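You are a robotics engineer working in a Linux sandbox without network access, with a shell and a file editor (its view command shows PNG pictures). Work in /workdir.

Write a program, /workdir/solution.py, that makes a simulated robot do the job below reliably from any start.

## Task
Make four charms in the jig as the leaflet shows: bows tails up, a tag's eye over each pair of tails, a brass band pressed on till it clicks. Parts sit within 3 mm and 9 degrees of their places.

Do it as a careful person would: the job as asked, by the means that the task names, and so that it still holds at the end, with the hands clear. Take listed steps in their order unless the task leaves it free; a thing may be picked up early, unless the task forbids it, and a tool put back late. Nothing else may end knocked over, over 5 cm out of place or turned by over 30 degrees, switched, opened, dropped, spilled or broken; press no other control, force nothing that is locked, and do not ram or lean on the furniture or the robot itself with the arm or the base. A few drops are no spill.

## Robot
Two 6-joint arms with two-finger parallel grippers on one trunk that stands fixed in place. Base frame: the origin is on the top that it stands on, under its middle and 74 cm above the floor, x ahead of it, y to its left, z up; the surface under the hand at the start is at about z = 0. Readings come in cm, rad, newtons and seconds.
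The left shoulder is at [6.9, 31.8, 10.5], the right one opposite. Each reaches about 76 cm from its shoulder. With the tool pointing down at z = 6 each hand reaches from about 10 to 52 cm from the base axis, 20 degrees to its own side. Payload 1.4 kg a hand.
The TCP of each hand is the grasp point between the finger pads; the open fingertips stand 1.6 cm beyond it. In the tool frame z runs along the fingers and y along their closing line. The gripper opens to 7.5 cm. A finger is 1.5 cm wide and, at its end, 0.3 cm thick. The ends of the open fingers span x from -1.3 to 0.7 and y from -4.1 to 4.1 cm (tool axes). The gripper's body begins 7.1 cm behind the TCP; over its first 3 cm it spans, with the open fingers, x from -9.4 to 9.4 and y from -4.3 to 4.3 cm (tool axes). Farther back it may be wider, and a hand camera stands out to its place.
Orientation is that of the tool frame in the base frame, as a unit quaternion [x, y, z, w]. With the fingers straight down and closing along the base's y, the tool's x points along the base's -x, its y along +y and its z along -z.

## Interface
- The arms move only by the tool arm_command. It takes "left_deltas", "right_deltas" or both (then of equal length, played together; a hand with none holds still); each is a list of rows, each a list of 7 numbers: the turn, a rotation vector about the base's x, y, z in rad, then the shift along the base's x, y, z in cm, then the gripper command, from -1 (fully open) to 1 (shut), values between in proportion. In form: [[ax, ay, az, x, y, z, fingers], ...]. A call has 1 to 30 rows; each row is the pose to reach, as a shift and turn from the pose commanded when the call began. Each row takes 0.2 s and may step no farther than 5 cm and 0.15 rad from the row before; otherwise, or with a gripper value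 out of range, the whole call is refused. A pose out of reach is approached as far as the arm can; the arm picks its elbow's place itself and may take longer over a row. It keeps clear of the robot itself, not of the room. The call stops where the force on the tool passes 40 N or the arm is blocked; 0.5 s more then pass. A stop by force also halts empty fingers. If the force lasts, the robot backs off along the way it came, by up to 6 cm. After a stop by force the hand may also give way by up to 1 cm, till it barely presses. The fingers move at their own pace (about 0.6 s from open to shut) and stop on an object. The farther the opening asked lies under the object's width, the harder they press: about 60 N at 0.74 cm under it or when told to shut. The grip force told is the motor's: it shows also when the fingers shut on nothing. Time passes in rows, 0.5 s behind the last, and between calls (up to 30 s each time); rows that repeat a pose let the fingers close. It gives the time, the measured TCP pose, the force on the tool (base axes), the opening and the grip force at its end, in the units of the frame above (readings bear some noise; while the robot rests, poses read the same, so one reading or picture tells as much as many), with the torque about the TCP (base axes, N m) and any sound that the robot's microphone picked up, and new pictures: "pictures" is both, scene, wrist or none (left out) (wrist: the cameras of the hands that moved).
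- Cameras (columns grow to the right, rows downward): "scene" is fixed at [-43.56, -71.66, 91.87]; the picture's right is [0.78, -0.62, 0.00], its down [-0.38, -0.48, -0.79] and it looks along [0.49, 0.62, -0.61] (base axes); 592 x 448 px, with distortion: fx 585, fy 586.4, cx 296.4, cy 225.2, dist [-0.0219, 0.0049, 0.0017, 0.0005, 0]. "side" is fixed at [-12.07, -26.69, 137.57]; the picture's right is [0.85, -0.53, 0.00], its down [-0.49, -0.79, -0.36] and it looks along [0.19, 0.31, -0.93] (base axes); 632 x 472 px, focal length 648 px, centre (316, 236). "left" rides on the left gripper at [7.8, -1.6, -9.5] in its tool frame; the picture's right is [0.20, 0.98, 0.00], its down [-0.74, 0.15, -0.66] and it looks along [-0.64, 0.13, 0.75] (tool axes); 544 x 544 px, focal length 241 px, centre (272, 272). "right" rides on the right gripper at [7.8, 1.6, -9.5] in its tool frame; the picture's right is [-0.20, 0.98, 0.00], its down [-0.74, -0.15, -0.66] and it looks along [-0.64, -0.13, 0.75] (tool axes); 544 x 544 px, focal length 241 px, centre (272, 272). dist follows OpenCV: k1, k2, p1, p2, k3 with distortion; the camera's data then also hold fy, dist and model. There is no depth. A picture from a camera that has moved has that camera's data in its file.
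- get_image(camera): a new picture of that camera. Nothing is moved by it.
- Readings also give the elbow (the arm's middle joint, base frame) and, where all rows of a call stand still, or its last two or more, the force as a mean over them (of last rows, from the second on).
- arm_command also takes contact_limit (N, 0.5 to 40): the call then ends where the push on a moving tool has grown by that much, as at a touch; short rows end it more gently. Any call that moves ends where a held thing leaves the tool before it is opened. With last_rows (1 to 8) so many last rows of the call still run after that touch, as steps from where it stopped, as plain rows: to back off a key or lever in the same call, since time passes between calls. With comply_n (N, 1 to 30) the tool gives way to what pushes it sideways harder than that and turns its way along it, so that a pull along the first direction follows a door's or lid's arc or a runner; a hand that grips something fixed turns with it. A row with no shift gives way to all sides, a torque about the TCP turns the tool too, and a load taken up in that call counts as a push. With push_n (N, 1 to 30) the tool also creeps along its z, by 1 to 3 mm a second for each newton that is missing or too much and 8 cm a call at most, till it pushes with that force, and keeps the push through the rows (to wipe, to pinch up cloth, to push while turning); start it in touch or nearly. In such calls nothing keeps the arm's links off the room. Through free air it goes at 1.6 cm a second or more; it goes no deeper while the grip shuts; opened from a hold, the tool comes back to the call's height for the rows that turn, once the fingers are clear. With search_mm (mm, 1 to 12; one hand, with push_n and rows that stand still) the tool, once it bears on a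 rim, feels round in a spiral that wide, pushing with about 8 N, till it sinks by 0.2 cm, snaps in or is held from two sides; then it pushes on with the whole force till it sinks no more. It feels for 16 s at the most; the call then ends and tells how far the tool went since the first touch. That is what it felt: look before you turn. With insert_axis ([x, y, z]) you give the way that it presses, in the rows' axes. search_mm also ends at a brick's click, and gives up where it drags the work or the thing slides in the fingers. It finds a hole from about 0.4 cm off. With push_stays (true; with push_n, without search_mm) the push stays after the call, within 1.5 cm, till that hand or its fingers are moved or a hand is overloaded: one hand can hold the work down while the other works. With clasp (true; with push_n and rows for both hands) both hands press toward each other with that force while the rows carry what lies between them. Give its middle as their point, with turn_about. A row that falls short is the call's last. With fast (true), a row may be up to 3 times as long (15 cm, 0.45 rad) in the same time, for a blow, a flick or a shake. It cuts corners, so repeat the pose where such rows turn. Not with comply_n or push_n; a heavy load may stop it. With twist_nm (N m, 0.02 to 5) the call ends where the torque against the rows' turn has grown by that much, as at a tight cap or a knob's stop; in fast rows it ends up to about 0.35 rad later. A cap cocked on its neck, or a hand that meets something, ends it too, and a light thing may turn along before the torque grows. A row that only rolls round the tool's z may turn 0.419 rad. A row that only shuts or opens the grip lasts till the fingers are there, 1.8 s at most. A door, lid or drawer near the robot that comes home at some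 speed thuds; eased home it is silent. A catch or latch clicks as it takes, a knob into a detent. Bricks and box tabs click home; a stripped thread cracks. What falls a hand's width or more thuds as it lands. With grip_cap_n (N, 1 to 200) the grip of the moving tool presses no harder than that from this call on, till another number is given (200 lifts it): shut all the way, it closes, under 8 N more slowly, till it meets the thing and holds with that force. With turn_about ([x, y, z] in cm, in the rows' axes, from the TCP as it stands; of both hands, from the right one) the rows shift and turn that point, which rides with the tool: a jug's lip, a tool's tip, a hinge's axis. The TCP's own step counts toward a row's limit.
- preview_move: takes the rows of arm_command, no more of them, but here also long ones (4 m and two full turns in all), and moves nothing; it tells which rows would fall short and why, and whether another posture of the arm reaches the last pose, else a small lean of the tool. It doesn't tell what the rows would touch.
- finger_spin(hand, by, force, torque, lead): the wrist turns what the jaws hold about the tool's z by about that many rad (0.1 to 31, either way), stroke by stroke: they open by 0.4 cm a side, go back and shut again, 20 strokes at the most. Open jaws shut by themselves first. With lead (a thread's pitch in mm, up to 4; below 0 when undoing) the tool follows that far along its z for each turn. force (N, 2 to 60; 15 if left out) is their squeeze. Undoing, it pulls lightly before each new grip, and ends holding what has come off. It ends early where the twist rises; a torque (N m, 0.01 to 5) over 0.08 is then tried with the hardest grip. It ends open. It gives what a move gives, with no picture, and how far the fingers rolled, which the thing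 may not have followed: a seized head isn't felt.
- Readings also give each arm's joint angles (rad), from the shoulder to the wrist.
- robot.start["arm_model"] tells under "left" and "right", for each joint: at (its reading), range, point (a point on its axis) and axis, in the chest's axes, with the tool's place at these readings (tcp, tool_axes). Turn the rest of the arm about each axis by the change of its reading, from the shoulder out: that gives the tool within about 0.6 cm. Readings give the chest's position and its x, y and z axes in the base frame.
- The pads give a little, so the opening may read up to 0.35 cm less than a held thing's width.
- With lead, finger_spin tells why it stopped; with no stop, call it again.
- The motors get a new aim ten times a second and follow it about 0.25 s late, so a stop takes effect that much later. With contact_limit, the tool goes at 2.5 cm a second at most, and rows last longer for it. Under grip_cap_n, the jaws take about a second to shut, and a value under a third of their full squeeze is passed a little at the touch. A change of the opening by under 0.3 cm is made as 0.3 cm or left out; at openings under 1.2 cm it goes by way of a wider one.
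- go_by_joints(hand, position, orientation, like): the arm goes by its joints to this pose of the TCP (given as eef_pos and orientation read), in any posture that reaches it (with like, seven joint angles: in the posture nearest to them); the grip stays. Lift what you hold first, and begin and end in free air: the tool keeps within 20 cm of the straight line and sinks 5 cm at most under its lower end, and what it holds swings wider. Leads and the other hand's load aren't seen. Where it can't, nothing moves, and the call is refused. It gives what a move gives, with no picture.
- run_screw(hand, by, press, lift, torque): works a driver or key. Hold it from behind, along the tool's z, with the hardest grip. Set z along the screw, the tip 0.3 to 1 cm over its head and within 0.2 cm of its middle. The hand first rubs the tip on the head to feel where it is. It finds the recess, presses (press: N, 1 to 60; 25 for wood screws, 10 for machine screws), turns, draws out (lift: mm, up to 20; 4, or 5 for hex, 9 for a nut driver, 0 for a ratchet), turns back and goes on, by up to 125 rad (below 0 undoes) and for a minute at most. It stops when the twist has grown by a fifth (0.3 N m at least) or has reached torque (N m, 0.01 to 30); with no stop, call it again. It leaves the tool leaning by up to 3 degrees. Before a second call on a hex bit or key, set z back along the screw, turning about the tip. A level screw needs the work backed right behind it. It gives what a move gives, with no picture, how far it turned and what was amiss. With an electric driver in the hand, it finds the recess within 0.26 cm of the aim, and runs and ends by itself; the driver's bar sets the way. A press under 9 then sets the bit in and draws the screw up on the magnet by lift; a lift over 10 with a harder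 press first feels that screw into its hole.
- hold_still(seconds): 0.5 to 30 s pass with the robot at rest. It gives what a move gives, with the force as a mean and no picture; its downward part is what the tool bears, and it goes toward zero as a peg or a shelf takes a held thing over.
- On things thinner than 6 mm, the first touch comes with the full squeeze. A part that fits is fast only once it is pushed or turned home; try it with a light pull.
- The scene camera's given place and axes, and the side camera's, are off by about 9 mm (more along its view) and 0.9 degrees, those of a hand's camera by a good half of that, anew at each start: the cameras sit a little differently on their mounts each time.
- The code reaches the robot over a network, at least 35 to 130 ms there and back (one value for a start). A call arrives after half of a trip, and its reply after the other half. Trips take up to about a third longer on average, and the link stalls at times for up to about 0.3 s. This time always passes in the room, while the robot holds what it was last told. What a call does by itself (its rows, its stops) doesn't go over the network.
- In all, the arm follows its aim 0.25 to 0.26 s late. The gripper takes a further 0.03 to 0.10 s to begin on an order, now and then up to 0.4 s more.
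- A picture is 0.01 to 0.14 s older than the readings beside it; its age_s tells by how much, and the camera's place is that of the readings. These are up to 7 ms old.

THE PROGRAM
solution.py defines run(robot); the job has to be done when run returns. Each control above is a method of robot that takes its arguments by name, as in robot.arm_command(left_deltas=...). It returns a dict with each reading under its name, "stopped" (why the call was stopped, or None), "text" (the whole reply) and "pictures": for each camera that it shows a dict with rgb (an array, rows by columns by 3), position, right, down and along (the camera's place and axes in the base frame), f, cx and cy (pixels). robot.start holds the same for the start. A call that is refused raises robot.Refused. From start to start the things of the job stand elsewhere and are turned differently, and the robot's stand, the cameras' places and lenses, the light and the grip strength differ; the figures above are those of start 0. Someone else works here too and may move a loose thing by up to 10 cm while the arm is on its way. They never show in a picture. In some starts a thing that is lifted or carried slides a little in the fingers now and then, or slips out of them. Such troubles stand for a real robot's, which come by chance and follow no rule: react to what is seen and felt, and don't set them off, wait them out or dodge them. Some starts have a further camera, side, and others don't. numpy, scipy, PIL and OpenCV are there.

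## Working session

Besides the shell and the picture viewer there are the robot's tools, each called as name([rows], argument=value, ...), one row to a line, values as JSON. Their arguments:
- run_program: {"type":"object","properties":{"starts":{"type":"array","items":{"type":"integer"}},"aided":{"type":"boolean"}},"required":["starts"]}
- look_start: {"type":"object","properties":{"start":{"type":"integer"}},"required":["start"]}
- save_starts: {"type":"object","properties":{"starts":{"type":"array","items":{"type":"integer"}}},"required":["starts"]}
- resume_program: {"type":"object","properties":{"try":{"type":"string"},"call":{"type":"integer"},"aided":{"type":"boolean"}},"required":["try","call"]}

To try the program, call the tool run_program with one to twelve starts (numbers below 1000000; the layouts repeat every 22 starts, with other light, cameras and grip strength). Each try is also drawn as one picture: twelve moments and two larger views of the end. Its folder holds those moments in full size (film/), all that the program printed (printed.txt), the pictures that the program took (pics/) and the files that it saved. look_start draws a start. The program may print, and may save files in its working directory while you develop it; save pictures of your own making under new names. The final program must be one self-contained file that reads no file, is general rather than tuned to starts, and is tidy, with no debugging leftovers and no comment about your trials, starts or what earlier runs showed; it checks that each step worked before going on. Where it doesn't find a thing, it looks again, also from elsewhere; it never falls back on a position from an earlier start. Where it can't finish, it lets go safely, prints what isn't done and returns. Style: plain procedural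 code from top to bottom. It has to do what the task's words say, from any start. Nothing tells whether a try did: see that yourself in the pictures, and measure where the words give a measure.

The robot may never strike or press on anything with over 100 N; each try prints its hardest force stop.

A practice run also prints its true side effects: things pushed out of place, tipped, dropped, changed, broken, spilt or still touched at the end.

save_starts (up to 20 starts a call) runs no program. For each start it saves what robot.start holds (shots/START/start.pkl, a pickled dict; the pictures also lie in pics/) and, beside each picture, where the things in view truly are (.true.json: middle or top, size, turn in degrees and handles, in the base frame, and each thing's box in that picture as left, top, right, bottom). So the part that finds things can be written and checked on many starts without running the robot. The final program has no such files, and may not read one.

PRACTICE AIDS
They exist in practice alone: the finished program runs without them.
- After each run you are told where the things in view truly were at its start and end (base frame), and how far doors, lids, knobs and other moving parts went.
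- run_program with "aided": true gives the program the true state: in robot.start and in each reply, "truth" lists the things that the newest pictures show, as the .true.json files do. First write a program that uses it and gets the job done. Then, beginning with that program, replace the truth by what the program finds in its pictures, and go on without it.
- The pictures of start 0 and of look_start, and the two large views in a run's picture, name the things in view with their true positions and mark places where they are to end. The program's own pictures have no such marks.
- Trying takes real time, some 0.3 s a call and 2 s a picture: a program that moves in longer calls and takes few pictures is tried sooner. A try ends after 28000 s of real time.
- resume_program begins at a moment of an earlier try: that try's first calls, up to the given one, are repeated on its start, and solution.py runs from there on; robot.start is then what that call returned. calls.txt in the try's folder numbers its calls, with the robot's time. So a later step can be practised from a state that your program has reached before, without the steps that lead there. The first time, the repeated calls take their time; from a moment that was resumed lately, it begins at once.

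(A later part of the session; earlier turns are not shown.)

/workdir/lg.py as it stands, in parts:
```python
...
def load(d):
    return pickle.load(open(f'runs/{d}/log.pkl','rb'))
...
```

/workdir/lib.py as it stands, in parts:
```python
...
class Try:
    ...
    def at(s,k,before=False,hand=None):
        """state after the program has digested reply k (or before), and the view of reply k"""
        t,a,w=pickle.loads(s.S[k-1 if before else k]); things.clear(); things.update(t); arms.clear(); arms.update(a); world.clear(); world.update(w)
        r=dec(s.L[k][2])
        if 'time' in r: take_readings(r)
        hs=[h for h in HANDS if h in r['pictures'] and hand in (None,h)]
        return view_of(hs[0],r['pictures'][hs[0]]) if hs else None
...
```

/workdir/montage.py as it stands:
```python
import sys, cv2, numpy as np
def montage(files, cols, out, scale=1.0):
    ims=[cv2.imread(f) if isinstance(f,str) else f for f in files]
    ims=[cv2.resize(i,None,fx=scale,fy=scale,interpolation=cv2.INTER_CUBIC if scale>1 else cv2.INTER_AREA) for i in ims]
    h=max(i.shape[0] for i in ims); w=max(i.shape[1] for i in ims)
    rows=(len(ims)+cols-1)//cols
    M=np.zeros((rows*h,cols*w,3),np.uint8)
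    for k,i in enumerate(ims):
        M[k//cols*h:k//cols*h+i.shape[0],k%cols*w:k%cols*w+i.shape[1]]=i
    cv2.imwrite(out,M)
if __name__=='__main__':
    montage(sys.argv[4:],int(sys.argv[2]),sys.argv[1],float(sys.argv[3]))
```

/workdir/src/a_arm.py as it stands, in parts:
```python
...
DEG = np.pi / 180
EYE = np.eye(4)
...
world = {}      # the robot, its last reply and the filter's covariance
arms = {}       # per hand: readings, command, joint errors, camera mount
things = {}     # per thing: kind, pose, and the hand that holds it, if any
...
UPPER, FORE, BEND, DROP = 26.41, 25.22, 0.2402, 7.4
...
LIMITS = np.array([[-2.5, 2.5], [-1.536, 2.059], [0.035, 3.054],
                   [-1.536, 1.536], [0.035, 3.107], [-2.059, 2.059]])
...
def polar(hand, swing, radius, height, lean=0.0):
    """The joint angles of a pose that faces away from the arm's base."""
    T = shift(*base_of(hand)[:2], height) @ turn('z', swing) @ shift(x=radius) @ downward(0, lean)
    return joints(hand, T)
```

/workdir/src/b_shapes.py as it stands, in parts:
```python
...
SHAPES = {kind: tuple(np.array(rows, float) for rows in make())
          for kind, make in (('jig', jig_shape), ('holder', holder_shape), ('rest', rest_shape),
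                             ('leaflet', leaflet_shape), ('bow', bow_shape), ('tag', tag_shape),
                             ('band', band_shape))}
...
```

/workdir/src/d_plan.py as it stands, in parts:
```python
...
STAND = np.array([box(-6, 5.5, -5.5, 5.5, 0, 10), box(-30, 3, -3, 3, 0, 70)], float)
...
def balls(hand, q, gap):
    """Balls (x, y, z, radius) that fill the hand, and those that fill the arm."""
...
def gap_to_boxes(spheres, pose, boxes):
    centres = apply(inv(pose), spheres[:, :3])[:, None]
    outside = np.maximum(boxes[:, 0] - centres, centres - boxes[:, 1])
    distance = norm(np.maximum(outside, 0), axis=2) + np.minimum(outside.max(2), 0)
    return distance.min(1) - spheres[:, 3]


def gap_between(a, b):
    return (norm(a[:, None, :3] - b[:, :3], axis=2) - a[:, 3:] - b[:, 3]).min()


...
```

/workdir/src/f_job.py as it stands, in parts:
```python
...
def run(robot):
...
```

```bash
cd /workdir && cat lg.py cu.py replay.py; ls runs; cat > tx.py <<'E'
import sys
from lg import *
L=load(sys.argv[1])
for k in eval(sys.argv[2]):
    print(k,L[k][0],{a:(len(b) if isinstance(b,list) else b) for a,b in L[k][1].items()}); print('   ',L[k][2]['text'][:int(sys.argv[3]) if len(sys.argv)>3 else 420].replace('\n',' | '))
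E
python3 tx.py 010_start3 "range(6,13)"; head -50 runs/010_start3/trace.txt | grep -v align | head -30
```

```text
import pickle,cv2,numpy as np,glob
def dec(r):
    r=dict(r); r['pictures']={k:{**p,'rgb':np.ascontiguousarray(cv2.imdecode(np.frombuffer(p['rgb'],np.uint8),1)[...,::-1])} for k,p in r['pictures'].items()}; return r
def load(d):
    return pickle.load(open(f'runs/{d}/log.pkl','rb'))
np.set_printoptions(precision=3,suppress=True,linewidth=180)
# close-ups: python3 cu.py run "k list" out [win] [scale]
from lg import *
from geo import zoom
import sys
L=load(sys.argv[1]); ks=eval(sys.argv[2]); win=eval(sys.argv[4]) if len(sys.argv)>4 else (190,150,350,310); s=int(sys.argv[5]) if len(sys.argv)>5 else 3
ims=[]
for k in ks:
    r=dec(L[k][2])
    for h in ('left','right'):
        if h in r['pictures']:
            im=zoom(np.clip(255*(r['pictures'][h]['rgb']/255)**.7,0,255).astype(np.uint8),*win,s,0); cv2.putText(im,f'{k}{h[0]}',(4,18),0,.6,(255,255,0),2); ims.append(im)
n=max(1,1500//ims[0].shape[1])
while len(ims)%n and len(ims)>n: ims.append(ims[0]*0)
cv2.imwrite(sys.argv[3],np.vstack([np.hstack(ims[i:i+n]) for i in range(0,len(ims),n)]))
# re-runs a try's own program (or another) against its logged replies, to get states.pkl / trace
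import sys,os,pickle
from lg import *
d=sys.argv[1]; L=load(d)
src=open(f'runs/{d}/solution.py').read().split('# ---- development recorder')[0] if len(sys.argv)<3 else open(sys.argv[2]).read().split('# ---- development recorder')[0]
class R:
    class Refused(Exception): pass
    def __init__(s): s.start=dec(L[0][2]); s.k=0
    def __getattr__(s,n):
        def g(**kw): s.k+=1; return dec(L[s.k][2])
        return g
dev=open('dev.py').read(); os.makedirs('/tmp/rp',exist_ok=True); os.chdir('/tmp/rp'); G={}
exec(compile(src+dev,'prog','exec'),G); G['run'](R())
if len(sys.argv)<3: os.system(f'cp states.pkl /workdir/runs/{d}/')
003_start9
004_start9
005_start18
006_start2
006_start6
007_start0
007_start1
007_start10
007_start11
007_start2
007_start3
007_start4
007_start5
007_start6
007_start7
007_start8
007_start9
008_start0
009_start0
010_start1
010_start11
010_start12
010_start13
010_start2
010_start3
010_start4
010_start5
010_start6
010_start7
010_start8
010_start9
6 arm_command {'left_deltas': 6, 'pictures': 'wrist'}
    time: 13.0 | left_eef_pos: [14.49, 11.78, 16.17] | left_orientation: [0.537, 0.844, 0.0, 0.004] | left_contact_force: [1.3, -0.1, 1.3] | left_torque: [0.01, -0.02, -0.04] | left_finger_gap: 7.5 | left_finger_force: 0.0 | left_joint angles: [1.136, -0.101, 0.0, 1.773, 1.461, 1.574, 0.003] | left_elbow: [5.69, 30.59, 36.82] | right_eef_pos: [25.9, -29.83, 15.93] | right_orientation: [-0.002, 1.0, -0.002, 0.001] | right_contact_force: [-0.6,
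7 arm_command {'right_deltas': 6, 'pictures': 'wrist'}
    time: 18.3 | left_eef_pos: [14.48, 11.79, 16.16] | left_orientation: [0.537, 0.843, 0.0, 0.004] | left_contact_force: [0.4, -0.5, 1.2] | left_torque: [0.0, 0.01, 0.01] | left_finger_gap: 7.5 | left_finger_force: 0.1 | left_joint angles: [1.136, -0.101, 0.0, 1.773, 1.461, 1.574, 0.002] | left_elbow: [5.69, 30.59, 36.82] | right_eef_pos: [20.0, -44.36, 15.97] | right_orientation: [0.34, 0.941, -0.011, 0.004] | right_contact_force: [-2.7, 3.
8 arm_command {'right_deltas': 3, 'pictures': 'wrist'}
    time: 19.5 | left_eef_pos: [14.48, 11.79, 16.16] | left_orientation: [0.537, 0.843, 0.0, 0.004] | left_contact_force: [1.0, 1.0, 0.7] | left_torque: [-0.02, 0.01, 0.0] | left_finger_gap: 7.5 | left_finger_force: 0.0 | left_joint angles: [1.136, -0.101, 0.0, 1.773, 1.461, 1.574, 0.002] | left_elbow: [5.69, 30.59, 36.82] | right_eef_pos: [23.56, -48.0, 19.99] | right_orientation: [0.338, 0.931, -0.065, 0.125] | right_contact_force: [-0.4, 1
9 arm_command {'right_deltas': 27, 'pictures': 'wrist'}
    time: 26.2 | left_eef_pos: [14.59, 12.96, 16.33] | left_orientation: [0.536, 0.844, 0.022, -0.007] | left_contact_force: [0.0, 0.5, -0.6] | left_torque: [0.08, -0.03, 0.02] | left_finger_gap: 7.5 | left_finger_force: 0.1 | left_joint angles: [1.131, -0.101, 0.0, 1.775, 1.503, 1.6, 0.0] | left_elbow: [5.69, 30.59, 36.82] | right_eef_pos: [10.4, -6.04, 15.2] | right_orientation: [0.848, -0.531, 0.005, 0.006] | right_contact_force: [0.2, 2.0
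10 arm_command {'right_deltas': 9, 'pictures': 'wrist'}
    time: 27.8 | left_eef_pos: [14.55, 12.62, 16.29] | left_orientation: [0.536, 0.844, 0.015, -0.005] | left_contact_force: [0.6, 0.2, -0.5] | left_torque: [0.02, -0.03, 0.0] | left_finger_gap: 7.5 | left_finger_force: 0.1 | left_joint angles: [1.131, -0.101, 0.0, 1.775, 1.491, 1.592, 0.0] | left_elbow: [5.69, 30.59, 36.82] | right_eef_pos: [3.86, -5.77, 15.95] | right_orientation: [0.805, -0.588, -0.044, -0.063] | right_contact_force: [0.0,
11 arm_command {'right_deltas': 10, 'pictures': 'wrist'}
    time: 29.7 | left_eef_pos: [14.62, 12.67, 16.29] | left_orientation: [0.537, 0.844, 0.017, -0.004] | left_contact_force: [1.5, 0.1, -0.7] | left_torque: [0.01, 0.19, 0.04] | left_finger_gap: 7.5 | left_finger_force: 0.0 | left_joint angles: [1.131, -0.101, 0.0, 1.777, 1.491, 1.595, -0.002] | left_elbow: [5.69, 30.59, 36.82] | right_eef_pos: [9.52, -1.42, 9.29] | right_orientation: [0.906, -0.418, -0.056, -0.028] | right_contact_force: [-1
12 arm_command {'right_deltas': 5, 'pictures': 'wrist'}
    time: 30.5 | left_eef_pos: [14.62, 12.67, 16.29] | left_orientation: [0.537, 0.844, 0.017, -0.004] | left_contact_force: [1.5, 0.4, -0.1] | left_torque: [0.01, 0.16, 0.04] | left_finger_gap: 7.5 | left_finger_force: 0.0 | left_joint angles: [1.131, -0.101, 0.0, 1.777, 1.491, 1.595, -0.002] | left_elbow: [5.69, 30.59, 36.82] | right_eef_pos: [9.52, -1.42, 9.3] | right_orientation: [0.906, -0.418, -0.056, -0.028] | right_contact_force: [-1.
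6 mount left 0.9888888888888889
6 mount right 0.9805555555555555
6 fixture leaflet 0.8909797 [40.5 -7.5]
6 travel right [ 20.142 -44.142  16.   ] 1
7 travel right [ 23.678 -47.678  20.   ] 1
8 edges 47.0 -78.5
8 fixture holder 0.80924845 [15.  2.]
8 fixture rest 0.885189 [ 19.5 -44. ]
8 bands [(array([ 15.7, -12.8,   0. ]), 1), (array([ 31.8, -23.1,   0. ]), 5), (array([ 32.3, -43.6,   0. ]), 3), (array([ 32.5, -54.1,   0. ]), 4)]
8 plan bow 1 0 right 0.33527903112648394 [-0.  0. -1.] 0.4
8 travel right [14.022  6.809 10.5  ] 3
9 plan bow 1 0 right 0.33527903112648394 [-0.  0. -1.] 0.4
9 travel right [14.022  6.809 10.5  ] 2
```

```bash
cd /workdir && python3 - <<'E'
from lg import *
L=load('010_start3')
for k in range(8,16):
    t=L[k][2]['text']; print(k,L[k][2]['stopped'],[l for l in t.split('\n') if not l.startswith(('left_','right_','chest'))][:6])
E
grep -v align runs/010_start3/trace.txt | sed -n 10,30p; for s in 1 4 5 6 7 8 9 11 12 13; do echo == $s; python3 - $s <<'E'
import sys
from lg import *
L=load('010_start'+sys.argv[1])
n=0
for k in range(1,len(L)):
    t=L[k][2]['text']; x=[l[:200] for l in t.split('\n') if not l.startswith(('left_','right_','chest','time','picture','truth'))and l.strip()]
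    x=[l for l in x if 'picture' not in l.lower() and 'snap' not in l]
    if x and n<5: print(k,L[k][2]['stopped'],x[:3]); n+=1
E
done
```

```text
8 None ['time: 19.5', "right joints allow a turn about the tool's z of: [2.269, -2.094]"]
9 stopped in row 24 (left hand): the arm was blocked; the commanded pose is now the measured one ['time: 26.2', 'right hand out of reach, approached as far as the arm can: row 24 (row 24: the arm would meet the other arm; short by 1.5 cm and 0.07 rad)', "right joints allow a turn about the tool's z of: [0.175, -1.571]", 'the right forearm leant on something, up to 15 N', 'stops so far: 1', 'stopped in row 24 (left hand): the arm was blocked; the commanded pose is now the measured one']
10 None ['time: 27.8', "right hand out of reach, approached as far as the arm can: row 3 (row 3: the arm would meet the robot's body; short by 1.2 cm and 0.035 rad)", "right joints allow a turn about the tool's z of: [2.443, 0.0]", 'stops so far: 1']
11 None ['time: 29.7', 'right hand out of reach, approached as far as the arm can: row 6 (row 6: the arm would meet the other arm; short by 1.8 cm and 0.07 rad)', "right joints allow a turn about the tool's z of: [0.0, -1.222]", 'stops so far: 1']
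12 None ['time: 30.5', 'right hand out of reach, approached as far as the arm can: row 1 (row 1: the arm would meet the other arm; short by 1.8 cm and 0.087 rad)', "right joints allow a turn about the tool's z of: [0.0, -1.222]", 'stops so far: 1']
13 None ['time: 31.4', 'right hand out of reach, approached as far as the arm can: row 1 (row 1: the arm would meet the other arm; short by 1.6 cm and 0.07 rad)', "right joints allow a turn about the tool's z of: [0.0, -1.222]", 'stops so far: 1']
14 None ['time: 32.2', 'right hand out of reach, approached as far as the arm can: row 1 (row 1: the arm would meet the other arm; short by 1.7 cm and 0.07 rad)', "right joints allow a turn about the tool's z of: [0.0, -1.222]", 'stops so far: 1']
15 None ['time: 33.0', 'right hand out of reach, approached as far as the arm can: row 1 (row 1: the arm would meet the other arm; short by 1.9 cm and 0.052 rad)', "right joints allow a turn about the tool's z of: [0.0, -1.222]", 'stops so far: 1']
8 plan bow 1 0 right 0.33527903112648394 [-0.  0. -1.] 0.4
8 travel right [14.022  6.809 10.5  ] 3
9 plan bow 1 0 right 0.33527903112648394 [-0.  0. -1.] 0.4
9 travel right [14.022  6.809 10.5  ] 2
11 miss [ 4.738  8.731 -0.232] [-1.5 -1.3  2. ] ['holder', 'bow 1'] None
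12 miss [ 4.743  8.733 -2.419] [-1.7 -0.5  1.5] ['holder', 'bow 1'] None
13 miss [ 4.726  8.655 -2.377] [-0.4 -0.6  2.2] ['holder', 'bow 1'] None
14 miss [ 4.727  8.651 -2.371] [-0.6 -0.5  0.8] ['holder', 'bow 1'] None
15 miss [ 4.725  8.651 -4.164] [-0.9 -1.6  1.9] ['holder', 'bow 1'] None
16 miss [ 4.727  8.65  -4.16 ] [ 0.  -0.4  1. ] ['holder', 'bow 1'] None
17 miss [ 4.852  8.527 -3.885] [-0.9  4.4  2. ] ['holder', 'bow 1'] None
18 miss [ 4.844  8.489 -3.865] [-0.4  1.6  2.2] ['holder', 'bow 1'] None
19 closed bow 1 0.0 [-0.007  0.141 -0.352 -3.622 -8.982  4.228]
19 MISSED bow 1 0.0
22 plan bow 1 0 right 0.33566661324355346 [-0.  0. -1.] 0.4
22 travel right [14.035  6.951 10.5  ] 1
24 miss [4.959 8.52  0.191] [-0.5  1.6  2.5] ['holder', 'bow 1'] None
25 miss [ 4.956  8.525 -2.007] [-1.1  1.5  1.7] ['holder', 'bow 1'] None
26 miss [ 4.955  8.534 -2.004] [-0.5  2.2  2.1] ['holder', 'bow 1'] None
27 miss [ 4.956  8.531 -2.002] [-1.4  0.4  2.2] ['holder', 'bow 1'] None
28 miss [ 4.956  8.531 -3.8  ] [-1.5  1.   1.6] ['holder', 'bow 1'] None
== 1
1 None ["left joints allow a turn about the tool's z of: [2.094, -2.094]", "right joints allow a turn about the tool's z of: [2.269, -2.094]"]
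2 None ["left joints allow a turn about the tool's z of: [2.094, -2.094]", "right joints allow a turn about the tool's z of: [2.094, -2.094]"]
3 None ["left joints allow a turn about the tool's z of: [2.094, -2.094]", "right joints allow a turn about the tool's z of: [2.094, -2.094]"]
4 None ["right joints allow a turn about the tool's z of: [2.094, -2.094]"]
5 None ["left joints allow a turn about the tool's z of: [2.094, -2.094]", "right joints allow a turn about the tool's z of: [2.094, -2.094]"]
== 4
1 None ["left joints allow a turn about the tool's z of: [2.094, -2.094]", "right joints allow a turn about the tool's z of: [2.094, -2.094]"]
2 None ["left joints allow a turn about the tool's z of: [2.094, -2.094]", "right joints allow a turn about the tool's z of: [2.094, -2.094]"]
3 None ["left joints allow a turn about the tool's z of: [2.094, -2.094]", "right joints allow a turn about the tool's z of: [2.094, -2.094]"]
4 None ["right joints allow a turn about the tool's z of: [2.094, -2.094]"]
5 None ["left joints allow a turn about the tool's z of: [2.094, -2.094]", "right joints allow a turn about the tool's z of: [2.094, -2.094]"]
== 5
1 None ["left joints allow a turn about the tool's z of: [2.094, -2.094]", "right joints allow a turn about the tool's z of: [2.269, -2.094]"]
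2 None ["left joints allow a turn about the tool's z of: [2.094, -2.094]", "right joints allow a turn about the tool's z of: [2.094, -2.094]"]
3 None ["left joints allow a turn about the tool's z of: [2.094, -2.094]", "right joints allow a turn about the tool's z of: [2.094, -2.094]"]
4 None ["right joints allow a turn about the tool's z of: [2.094, -2.094]"]
5 None ["left joints allow a turn about the tool's z of: [2.094, -2.094]", "right joints allow a turn about the tool's z of: [2.094, -2.269]"]
== 6
1 None ["left joints allow a turn about the tool's z of: [2.094, -2.094]", "right joints allow a turn about the tool's z of: [2.094, -2.269]"]
2 None ["left joints allow a turn about the tool's z of: [2.094, -2.094]", "right joints allow a turn about the tool's z of: [2.094, -2.094]"]
3 None ["left joints allow a turn about the tool's z of: [2.094, -2.094]", "right joints allow a turn about the tool's z of: [2.094, -2.094]"]
4 None ["right joints allow a turn about the tool's z of: [2.094, -2.094]"]
5 None ["left joints allow a turn about the tool's z of: [2.094, -2.094]", "right joints allow a turn about the tool's z of: [2.094, -2.094]"]
== 7
1 None ["left joints allow a turn about the tool's z of: [2.094, -2.094]", "right joints allow a turn about the tool's z of: [2.094, -2.269]"]
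2 None ["left joints allow a turn about the tool's z of: [2.094, -2.094]", "right joints allow a turn about the tool's z of: [2.094, -2.094]"]
3 None ["left joints allow a turn about the tool's z of: [2.094, -2.094]", "right joints allow a turn about the tool's z of: [2.094, -2.094]"]
4 None ["right joints allow a turn about the tool's z of: [2.094, -2.094]"]
5 None ["left joints allow a turn about the tool's z of: [2.094, -2.094]", "right joints allow a turn about the tool's z of: [2.094, -2.094]"]
== 8
1 None ["left joints allow a turn about the tool's z of: [2.094, -2.094]", "right joints allow a turn about the tool's z of: [2.094, -2.094]"]
2 None ["left joints allow a turn about the tool's z of: [2.094, -2.094]", "right joints allow a turn about the tool's z of: [2.094, -2.094]"]
3 None ["left joints allow a turn about the tool's z of: [2.269, -2.094]", "right joints allow a turn about the tool's z of: [2.094, -2.094]"]
4 None ["right joints allow a turn about the tool's z of: [2.094, -2.094]"]
5 None ["left joints allow a turn about the tool's z of: [2.094, -2.094]", "right joints allow a turn about the tool's z of: [2.094, -2.094]"]
== 9
1 None ["left joints allow a turn about the tool's z of: [2.094, -2.094]", "right joints allow a turn about the tool's z of: [2.269, -2.094]"]
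2 None ["left joints allow a turn about the tool's z of: [2.094, -2.094]", "right joints allow a turn about the tool's z of: [2.094, -2.094]"]
3 None ["left joints allow a turn about the tool's z of: [2.094, -2.094]", "right joints allow a turn about the tool's z of: [2.094, -2.094]"]
4 None ["right joints allow a turn about the tool's z of: [2.094, -2.094]"]
5 None ["left joints allow a turn about the tool's z of: [2.094, -2.094]", "right joints allow a turn about the tool's z of: [2.094, -2.094]"]
== 11
1 None ["left joints allow a turn about the tool's z of: [2.269, -2.094]", "right joints allow a turn about the tool's z of: [2.094, -2.094]"]
2 None ["left joints allow a turn about the tool's z of: [2.094, -2.094]", "right joints allow a turn about the tool's z of: [2.094, -2.094]"]
3 None ["left joints allow a turn about the tool's z of: [2.094, -2.094]", "right joints allow a turn about the tool's z of: [2.094, -2.094]"]
4 None ["right joints allow a turn about the tool's z of: [2.094, -2.094]"]
5 None ["left joints allow a turn about the tool's z of: [2.094, -2.094]", "right joints allow a turn about the tool's z of: [2.269, -2.094]"]
== 12
1 None ["left joints allow a turn about the tool's z of: [2.269, -2.094]", "right joints allow a turn about the tool's z of: [2.094, -2.094]"]
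2 None ["left joints allow a turn about the tool's z of: [2.094, -2.094]", "right joints allow a turn about the tool's z of: [2.094, -2.094]"]
3 None ["left joints allow a turn about the tool's z of: [2.094, -2.094]", "right joints allow a turn about the tool's z of: [2.094, -2.094]"]
4 None ["right joints allow a turn about the tool's z of: [2.094, -2.094]"]
5 None ["left joints allow a turn about the tool's z of: [2.094, -2.094]", "right joints allow a turn about the tool's z of: [2.269, -2.094]"]
== 13
1 None ["left joints allow a turn about the tool's z of: [2.094, -2.094]", "right joints allow a turn about the tool's z of: [2.094, -2.094]"]
2 None ["left joints allow a turn about the tool's z of: [2.094, -2.094]", "right joints allow a turn about the tool's z of: [2.094, -2.094]"]
3 None ["left joints allow a turn about the tool's z of: [2.094, -2.094]", "right joints allow a turn about the tool's z of: [2.094, -2.094]"]
4 None ["right joints allow a turn about the tool's z of: [2.094, -2.094]"]
5 None ["left joints allow a turn about the tool's z of: [2.094, -2.094]", "right joints allow a turn about the tool's z of: [2.094, -2.094]"]
```

```bash
cd /workdir && cat > ev.py <<'E'
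# unusual lines of the replies: python3 ev.py run... 
import sys
from lg import *
for d in sys.argv[1:]:
    L=load(d); print('==',d,len(L)); last=-9; n=0
    for k in range(1,len(L)):
        t=L[k][2].get('text','')
        x=[l[:170] for l in t.split('\n') if l.strip() and not l.startswith(('left_','right_','chest','time','truth','stops so far')) and 'joints allow' not in l and 'picture' not in l.lower() and 'snap' not in l]
        if x:
            if k>last+2 and n<6: print(' ',k,x[:3]); n+=1
            last=k
E
python3 ev.py 010_start{1,4,5,6,7,8,9,11,12,13}
```

```text
== 010_start1 265
  186 ['right hand out of reach, approached as far as the arm can: row 9 (row 9: the arm would meet the other arm; short by 3.3 cm and 0.035 rad)']
  211 ['right hand out of reach, approached as far as the arm can: row 3 (row 3: joint 4 at its end (1 is at the shoulder); short by 1.9 cm and 0.07 rad)']
  215 ['right hand out of reach, approached as far as the arm can: row 15 (row 15: joint 4 at its end (1 is at the shoulder); short by 0.4 cm and 0.035 rad)']
  239 ['right hand out of reach, approached as far as the arm can: row 3 (row 3: the arm would meet the other arm; short by 1.8 cm and 0.017 rad)']
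  244 ['right hand out of reach, approached as far as the arm can: row 2 (row 2: the arm would meet the other arm; short by 0.4 cm and 0.192 rad)']
  249 ['left hand out of reach, approached as far as the arm can: row 1 (row 1: the arm would meet the other arm; short by 0.8 cm and 0.07 rad)']
== 010_start4 79
  35 ['right hand out of reach, approached as far as the arm can: row 8 (row 8: the arm would meet the other arm; short by 1.6 cm and 0.0 rad)']
== 010_start5 171
== 010_start6 54
  9 ['right hand out of reach, approached as far as the arm can: row 14 (row 14: the arm would meet the other arm; short by 2.1 cm and 0.035 rad)']
  20 ['right hand out of reach, approached as far as the arm can: row 1 (row 1: the arm would meet the other arm; short by 0.7 cm and 0.0 rad)']
  33 ["right hand out of reach, approached as far as the arm can: row 1 (row 1: the arm would meet the robot's body; short by 0.7 cm and 0.0 rad)"]
== 010_start7 54
  39 ['right hand out of reach, approached as far as the arm can: row 9 (row 9: the arm would meet the other arm; short by 1.5 cm and 0.017 rad)']
  53 ['stopped in row 13 (right hand): the force on the tool passed its limit at 40 N (the readings are from after the stop); the commanded pose is now the measured one']
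== 010_start8 270
  169 ['right hand out of reach, approached as far as the arm can: row 9 (row 9: the arm would meet the other arm; short by 2.6 cm and 0.0 rad)']
  180 ["right hand out of reach, approached as far as the arm can: row 4 (row 4: the arm would meet the robot's body; short by 0.6 cm and 0.017 rad)"]
  184 ['right hand out of reach, approached as far as the arm can: row 3 (row 3: the arm would meet the other arm; short by 1.0 cm and 0.0 rad)']
  220 ['left hand out of reach, approached as far as the arm can: row 2 (row 2: the arm would meet the other arm; short by 1.7 cm and 0.0 rad)']
  230 ['left hand out of reach, approached as far as the arm can: row 1 (row 1: the arm would meet the other arm; short by 0.4 cm and 0.0 rad)']
== 010_start9 383
  314 ["left hand out of reach, approached as far as the arm can: row 1 (row 1: the arm would meet the robot's body; short by 1.0 cm and 0.0 rad)"]
  325 ['right hand out of reach, approached as far as the arm can: row 8 (row 8: the arm would meet the other arm; short by 2.1 cm and 0.07 rad)']
  330 ['left hand out of reach, approached as far as the arm can: row 2 (row 2: the arm would meet the other arm; short by 1.0 cm and 0.122 rad)']
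  334 ['right hand out of reach, approached as far as the arm can: row 1 (row 1: the arm would meet the other arm; short by 0.3 cm and 0.0 rad)']
  341 ['right hand out of reach, approached as far as the arm can: row 1 (row 1: the arm would meet the other arm; short by 0.7 cm and 0.0 rad)']
  346 ['right hand out of reach, approached as far as the arm can: row 1 (row 1: the arm would meet the other arm; short by 0.4 cm and 0.0 rad)']
== 010_start11 102
  9 ['right hand out of reach, approached as far as the arm can: row 14 (row 14: the arm would meet the other arm; short by 2.0 cm and 0.035 rad)']
  20 ['right hand out of reach, approached as far as the arm can: row 1 (row 1: the arm would meet the other arm; short by 0.7 cm and 0.0 rad)']
  33 ['right hand out of reach, approached as far as the arm can: row 1 (row 1: the arm would meet the other arm; short by 0.8 cm and 0.0 rad)']
  46 ['right hand out of reach, approached as far as the arm can: row 1 (row 1: the arm would meet the other arm; short by 0.7 cm and 0.0 rad)']
  59 ['right hand out of reach, approached as far as the arm can: row 1 (row 1: the arm would meet the other arm; short by 0.7 cm and 0.0 rad)']
  74 ['right hand out of reach, approached as far as the arm can: row 1 (row 1: the arm would meet the other arm; short by 2.3 cm and 0.017 rad)']
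== 010_start12 30
  9 ['right hand out of reach, approached as far as the arm can: row 13 (row 13: the arm would meet the other arm; short by 1.3 cm and 0.017 rad)']
== 010_start13 277
  198 ['right hand out of reach, approached as far as the arm can: row 7 (row 7: the arm would meet the other arm; short by 0.5 cm and 0.0 rad)']
  209 ['stopped in row 2 (right hand): the force on the tool passed its limit at 42 N (the readings are from after the stop); the commanded pose is now the measured one']
  258 ['right hand out of reach, approached as far as the arm can: row 2 (row 2: the arm would meet the other arm; short by 0.4 cm and 0.0 rad)']
  261 ['right hand out of reach, approached as far as the arm can: row 2 (row 2: the arm would meet the other arm; short by 0.3 cm and 0.0 rad)']
```

```bash
cd /workdir && cat > t4.py <<'E'
from lib import *
def rooms(hand,q,gap,ignore=()):
    on_hand, on_arm = balls(hand, q, gap)
    moving = np.vstack([on_hand, on_arm[3:]])
    d=dict(spare=min((q - LIMITS[:, 0]).min(), (LIMITS[:, 1] - q).min(), q[2] - BEND - 0.25) - 0.05,floor=(moving[:, 2] - moving[:, 3]).min(),stand=gap_to_boxes(moving, EYE, STAND).min() - 0.5,self=gap_between(on_hand, on_arm[:5]) - 0.5,wall=world['left edge'] + 0.5 - (moving[:, 1] + moving[:, 3]).max(),
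     other=gap_between(moving, np.vstack(balls(other(hand), arms[other(hand)]['q'], 7.5)[::-1])) - 2, leaflet=gap_to_boxes(moving, things['leaflet']['pose'], SHAPES['leaflet'][0]).min() - 0.7)
    return {k:round(float(v),2) for k,v in d.items()}
if __name__=='__main__':
  for d,k in (('010_start3',8),('010_start4',34),('010_start7',38),('010_start12',8),('010_start1',185),('010_start8',168),('010_start13',197),('010_start9',324)):
    T=Try(d); T.at(k); print(d,'left q',arms['left']['q'],'right',arms['right']['q'],world['left edge'])
    for sw in (70,30,0):
        print('   ',sw,rooms('left',polar('left',sw*DEG,17,15),7.5))
    T.at(k+1); print('  after',arms['left']['read'][:3,3],arms['right']['read'][:3,3],rooms('right',arms['right']['q'],7.5))
E
python3 t4.py
```

```text
010_start3 left q [-1.138 -0.101  1.775  1.461  1.566 -0.003] right [-0.774 -0.129  1.634  1.354  1.586 -0.08 ] 47.0
    70 {'spare': 0.05, 'floor': 13.44, 'stand': 13.46, 'self': 0.49, 'wall': -13.39, 'other': 36.02, 'leaflet': 42.54}
    30 {'spare': 0.05, 'floor': 13.44, 'stand': 17.69, 'self': 0.49, 'wall': -0.9, 'other': 40.32, 'leaflet': 32.47}
    0 {'spare': 0.05, 'floor': 13.44, 'stand': 21.0, 'self': 0.49, 'wall': 10.95, 'other': 43.62, 'leaflet': 25.23}
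  after [14.59 12.96 16.33] [10.4  -6.04 15.2 ] {'spare': 0.05, 'floor': 13.61, 'stand': -1.32, 'self': 8.54, 'wall': 38.15, 'other': -2.47, 'leaflet': 27.71}
010_start4 left q [-0.96   0.647  1.023  1.427  1.579 -0.908] right [-0.502 -0.152  2.059  1.234  1.583 -0.29 ] 48.0
    70 {'spare': 0.05, 'floor': 13.44, 'stand': 13.46, 'self': 0.49, 'wall': -12.39, 'other': 37.34, 'leaflet': 37.88}
    30 {'spare': 0.05, 'floor': 13.44, 'stand': 17.69, 'self': 0.49, 'wall': 0.1, 'other': 41.45, 'leaflet': 27.43}
    0 {'spare': 0.05, 'floor': 13.44, 'stand': 21.0, 'self': 0.49, 'wall': 11.95, 'other': 44.9, 'leaflet': 19.99}
  after [26.72 -5.84 11.02] [ 29.88 -17.72  11.  ] {'spare': 0.24, 'floor': 9.42, 'stand': 19.1, 'self': 12.29, 'wall': 59.59, 'other': -3.48, 'leaflet': 14.59}
010_start7 left q [-0.769  0.366  1.466  1.359  1.572 -0.787] right [-0.279 -0.202  2.075  1.247  1.557  0.14 ] 56.5
    70 {'spare': 0.05, 'floor': 13.44, 'stand': 13.46, 'self': 0.49, 'wall': -3.89, 'other': 38.59, 'leaflet': 40.87}
    30 {'spare': 0.05, 'floor': 13.44, 'stand': 17.69, 'self': 0.49, 'wall': 8.6, 'other': 42.65, 'leaflet': 32.09}
    0 {'spare': 0.05, 'floor': 13.44, 'stand': 21.0, 'self': 0.49, 'wall': 20.45, 'other': 46.09, 'leaflet': 23.94}
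  after [27.1   5.24 10.8 ] [31.44 -7.11 12.32] {'spare': 0.16, 'floor': 10.56, 'stand': 17.58, 'self': 21.28, 'wall': 57.14, 'other': -4.09, 'leaflet': 9.13}
010_start12 left q [-1.135 -0.105  1.771  1.46   1.566  0.004] right [-0.741 -0.135  1.629  1.339  1.579 -0.081] 47.0
    70 {'spare': 0.05, 'floor': 13.44, 'stand': 13.46, 'self': 0.49, 'wall': -13.39, 'other': 36.08, 'leaflet': 45.91}
    30 {'spare': 0.05, 'floor': 13.44, 'stand': 17.69, 'self': 0.49, 'wall': -0.9, 'other': 40.35, 'leaflet': 36.97}
    0 {'spare': 0.05, 'floor': 13.44, 'stand': 21.0, 'self': 0.49, 'wall': 10.95, 'other': 43.68, 'leaflet': 28.74}
  after [14.05 12.47 16.46] [24.94  0.93 12.24] {'spare': 0.17, 'floor': 10.5, 'stand': 10.35, 'self': 23.73, 'wall': 37.53, 'other': -2.83, 'leaflet': 19.62}
010_start1 left q [-0.384 -0.312  2.149  1.161  1.916  1.094] right [ 0.62  -0.32   2.148  1.234  1.397 -1.232] 78.0
    70 {'spare': 0.05, 'floor': 13.44, 'stand': 13.46, 'self': 0.49, 'wall': 17.61, 'other': 33.75, 'leaflet': 26.61}
    30 {'spare': 0.05, 'floor': 13.44, 'stand': 17.69, 'self': 0.49, 'wall': 30.1, 'other': 38.36, 'leaflet': 18.84}
    0 {'spare': 0.05, 'floor': 13.44, 'stand': 21.0, 'self': 0.49, 'wall': 41.95, 'other': 32.7, 'leaflet': 17.84}
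  after [24.19 20.76 10.56] [26.88  6.07 12.67] {'spare': 0.14, 'floor': 11.02, 'stand': 10.69, 'self': 23.45, 'wall': 61.02, 'other': -3.25, 'leaflet': 14.57}
010_start8 left q [-0.456 -0.055  1.96   1.226  1.615 -0.438] right [ 1.363 -0.496  2.243  1.263  1.849  1.229] 79.5
    70 {'spare': 0.05, 'floor': 13.44, 'stand': 13.46, 'self': 0.49, 'wall': 19.11, 'other': 21.28, 'leaflet': 40.1}
    30 {'spare': 0.05, 'floor': 13.44, 'stand': 17.69, 'self': 0.49, 'wall': 31.6, 'other': 26.01, 'leaflet': 28.9}
    0 {'spare': 0.05, 'floor': 13.44, 'stand': 21.0, 'self': 0.49, 'wall': 43.45, 'other': 27.68, 'leaflet': 26.24}
  after [24.52 17.99 10.52] [20.44  9.22 13.14] {'spare': 0.16, 'floor': 11.38, 'stand': 6.37, 'self': 28.42, 'wall': 60.7, 'other': -3.15, 'leaflet': 24.52}
010_start13 left q [-0.63  -0.16   2.029  1.131  1.455 -0.477] right [ 1.017 -0.543  2.29   1.338  1.663  1.086] 82.5
    70 {'spare': 0.05, 'floor': 13.44, 'stand': 13.46, 'self': 0.49, 'wall': 22.11, 'other': 27.46, 'leaflet': 32.02}
    30 {'spare': 0.05, 'floor': 13.44, 'stand': 17.69, 'self': 0.49, 'wall': 34.6, 'other': 31.93, 'leaflet': 21.69}
    0 {'spare': 0.05, 'floor': 13.44, 'stand': 21.0, 'self': 0.49, 'wall': 46.45, 'other': 30.76, 'leaflet': 19.83}
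  after [24.13 16.67 10.65] [20.78  1.67 14.17] {'spare': 0.1, 'floor': 12.52, 'stand': 5.67, 'self': 22.19, 'wall': 71.27, 'other': -3.54, 'leaflet': 24.56}
010_start9 left q [-1.429  0.527  1.357  0.555  1.588  0.042] right [-0.768 -0.124  1.614  1.329  1.581  0.009] 77.0
    70 {'spare': 0.05, 'floor': 13.44, 'stand': 13.46, 'self': 0.49, 'wall': 16.61, 'other': 36.14, 'leaflet': 30.19}
    30 {'spare': 0.05, 'floor': 13.44, 'stand': 17.69, 'self': 0.49, 'wall': 29.1, 'other': 40.45, 'leaflet': 19.65}
    0 {'spare': 0.05, 'floor': 13.44, 'stand': 21.0, 'self': 0.49, 'wall': 40.95, 'other': 43.75, 'leaflet': 15.15}
  after [ 11.75 -20.72   9.17] [ 18.05 -22.72  12.58] {'spare': 0.16, 'floor': 10.84, 'stand': 15.76, 'self': 0.97, 'wall': 93.86, 'other': -6.4, 'leaflet': 14.14}
```

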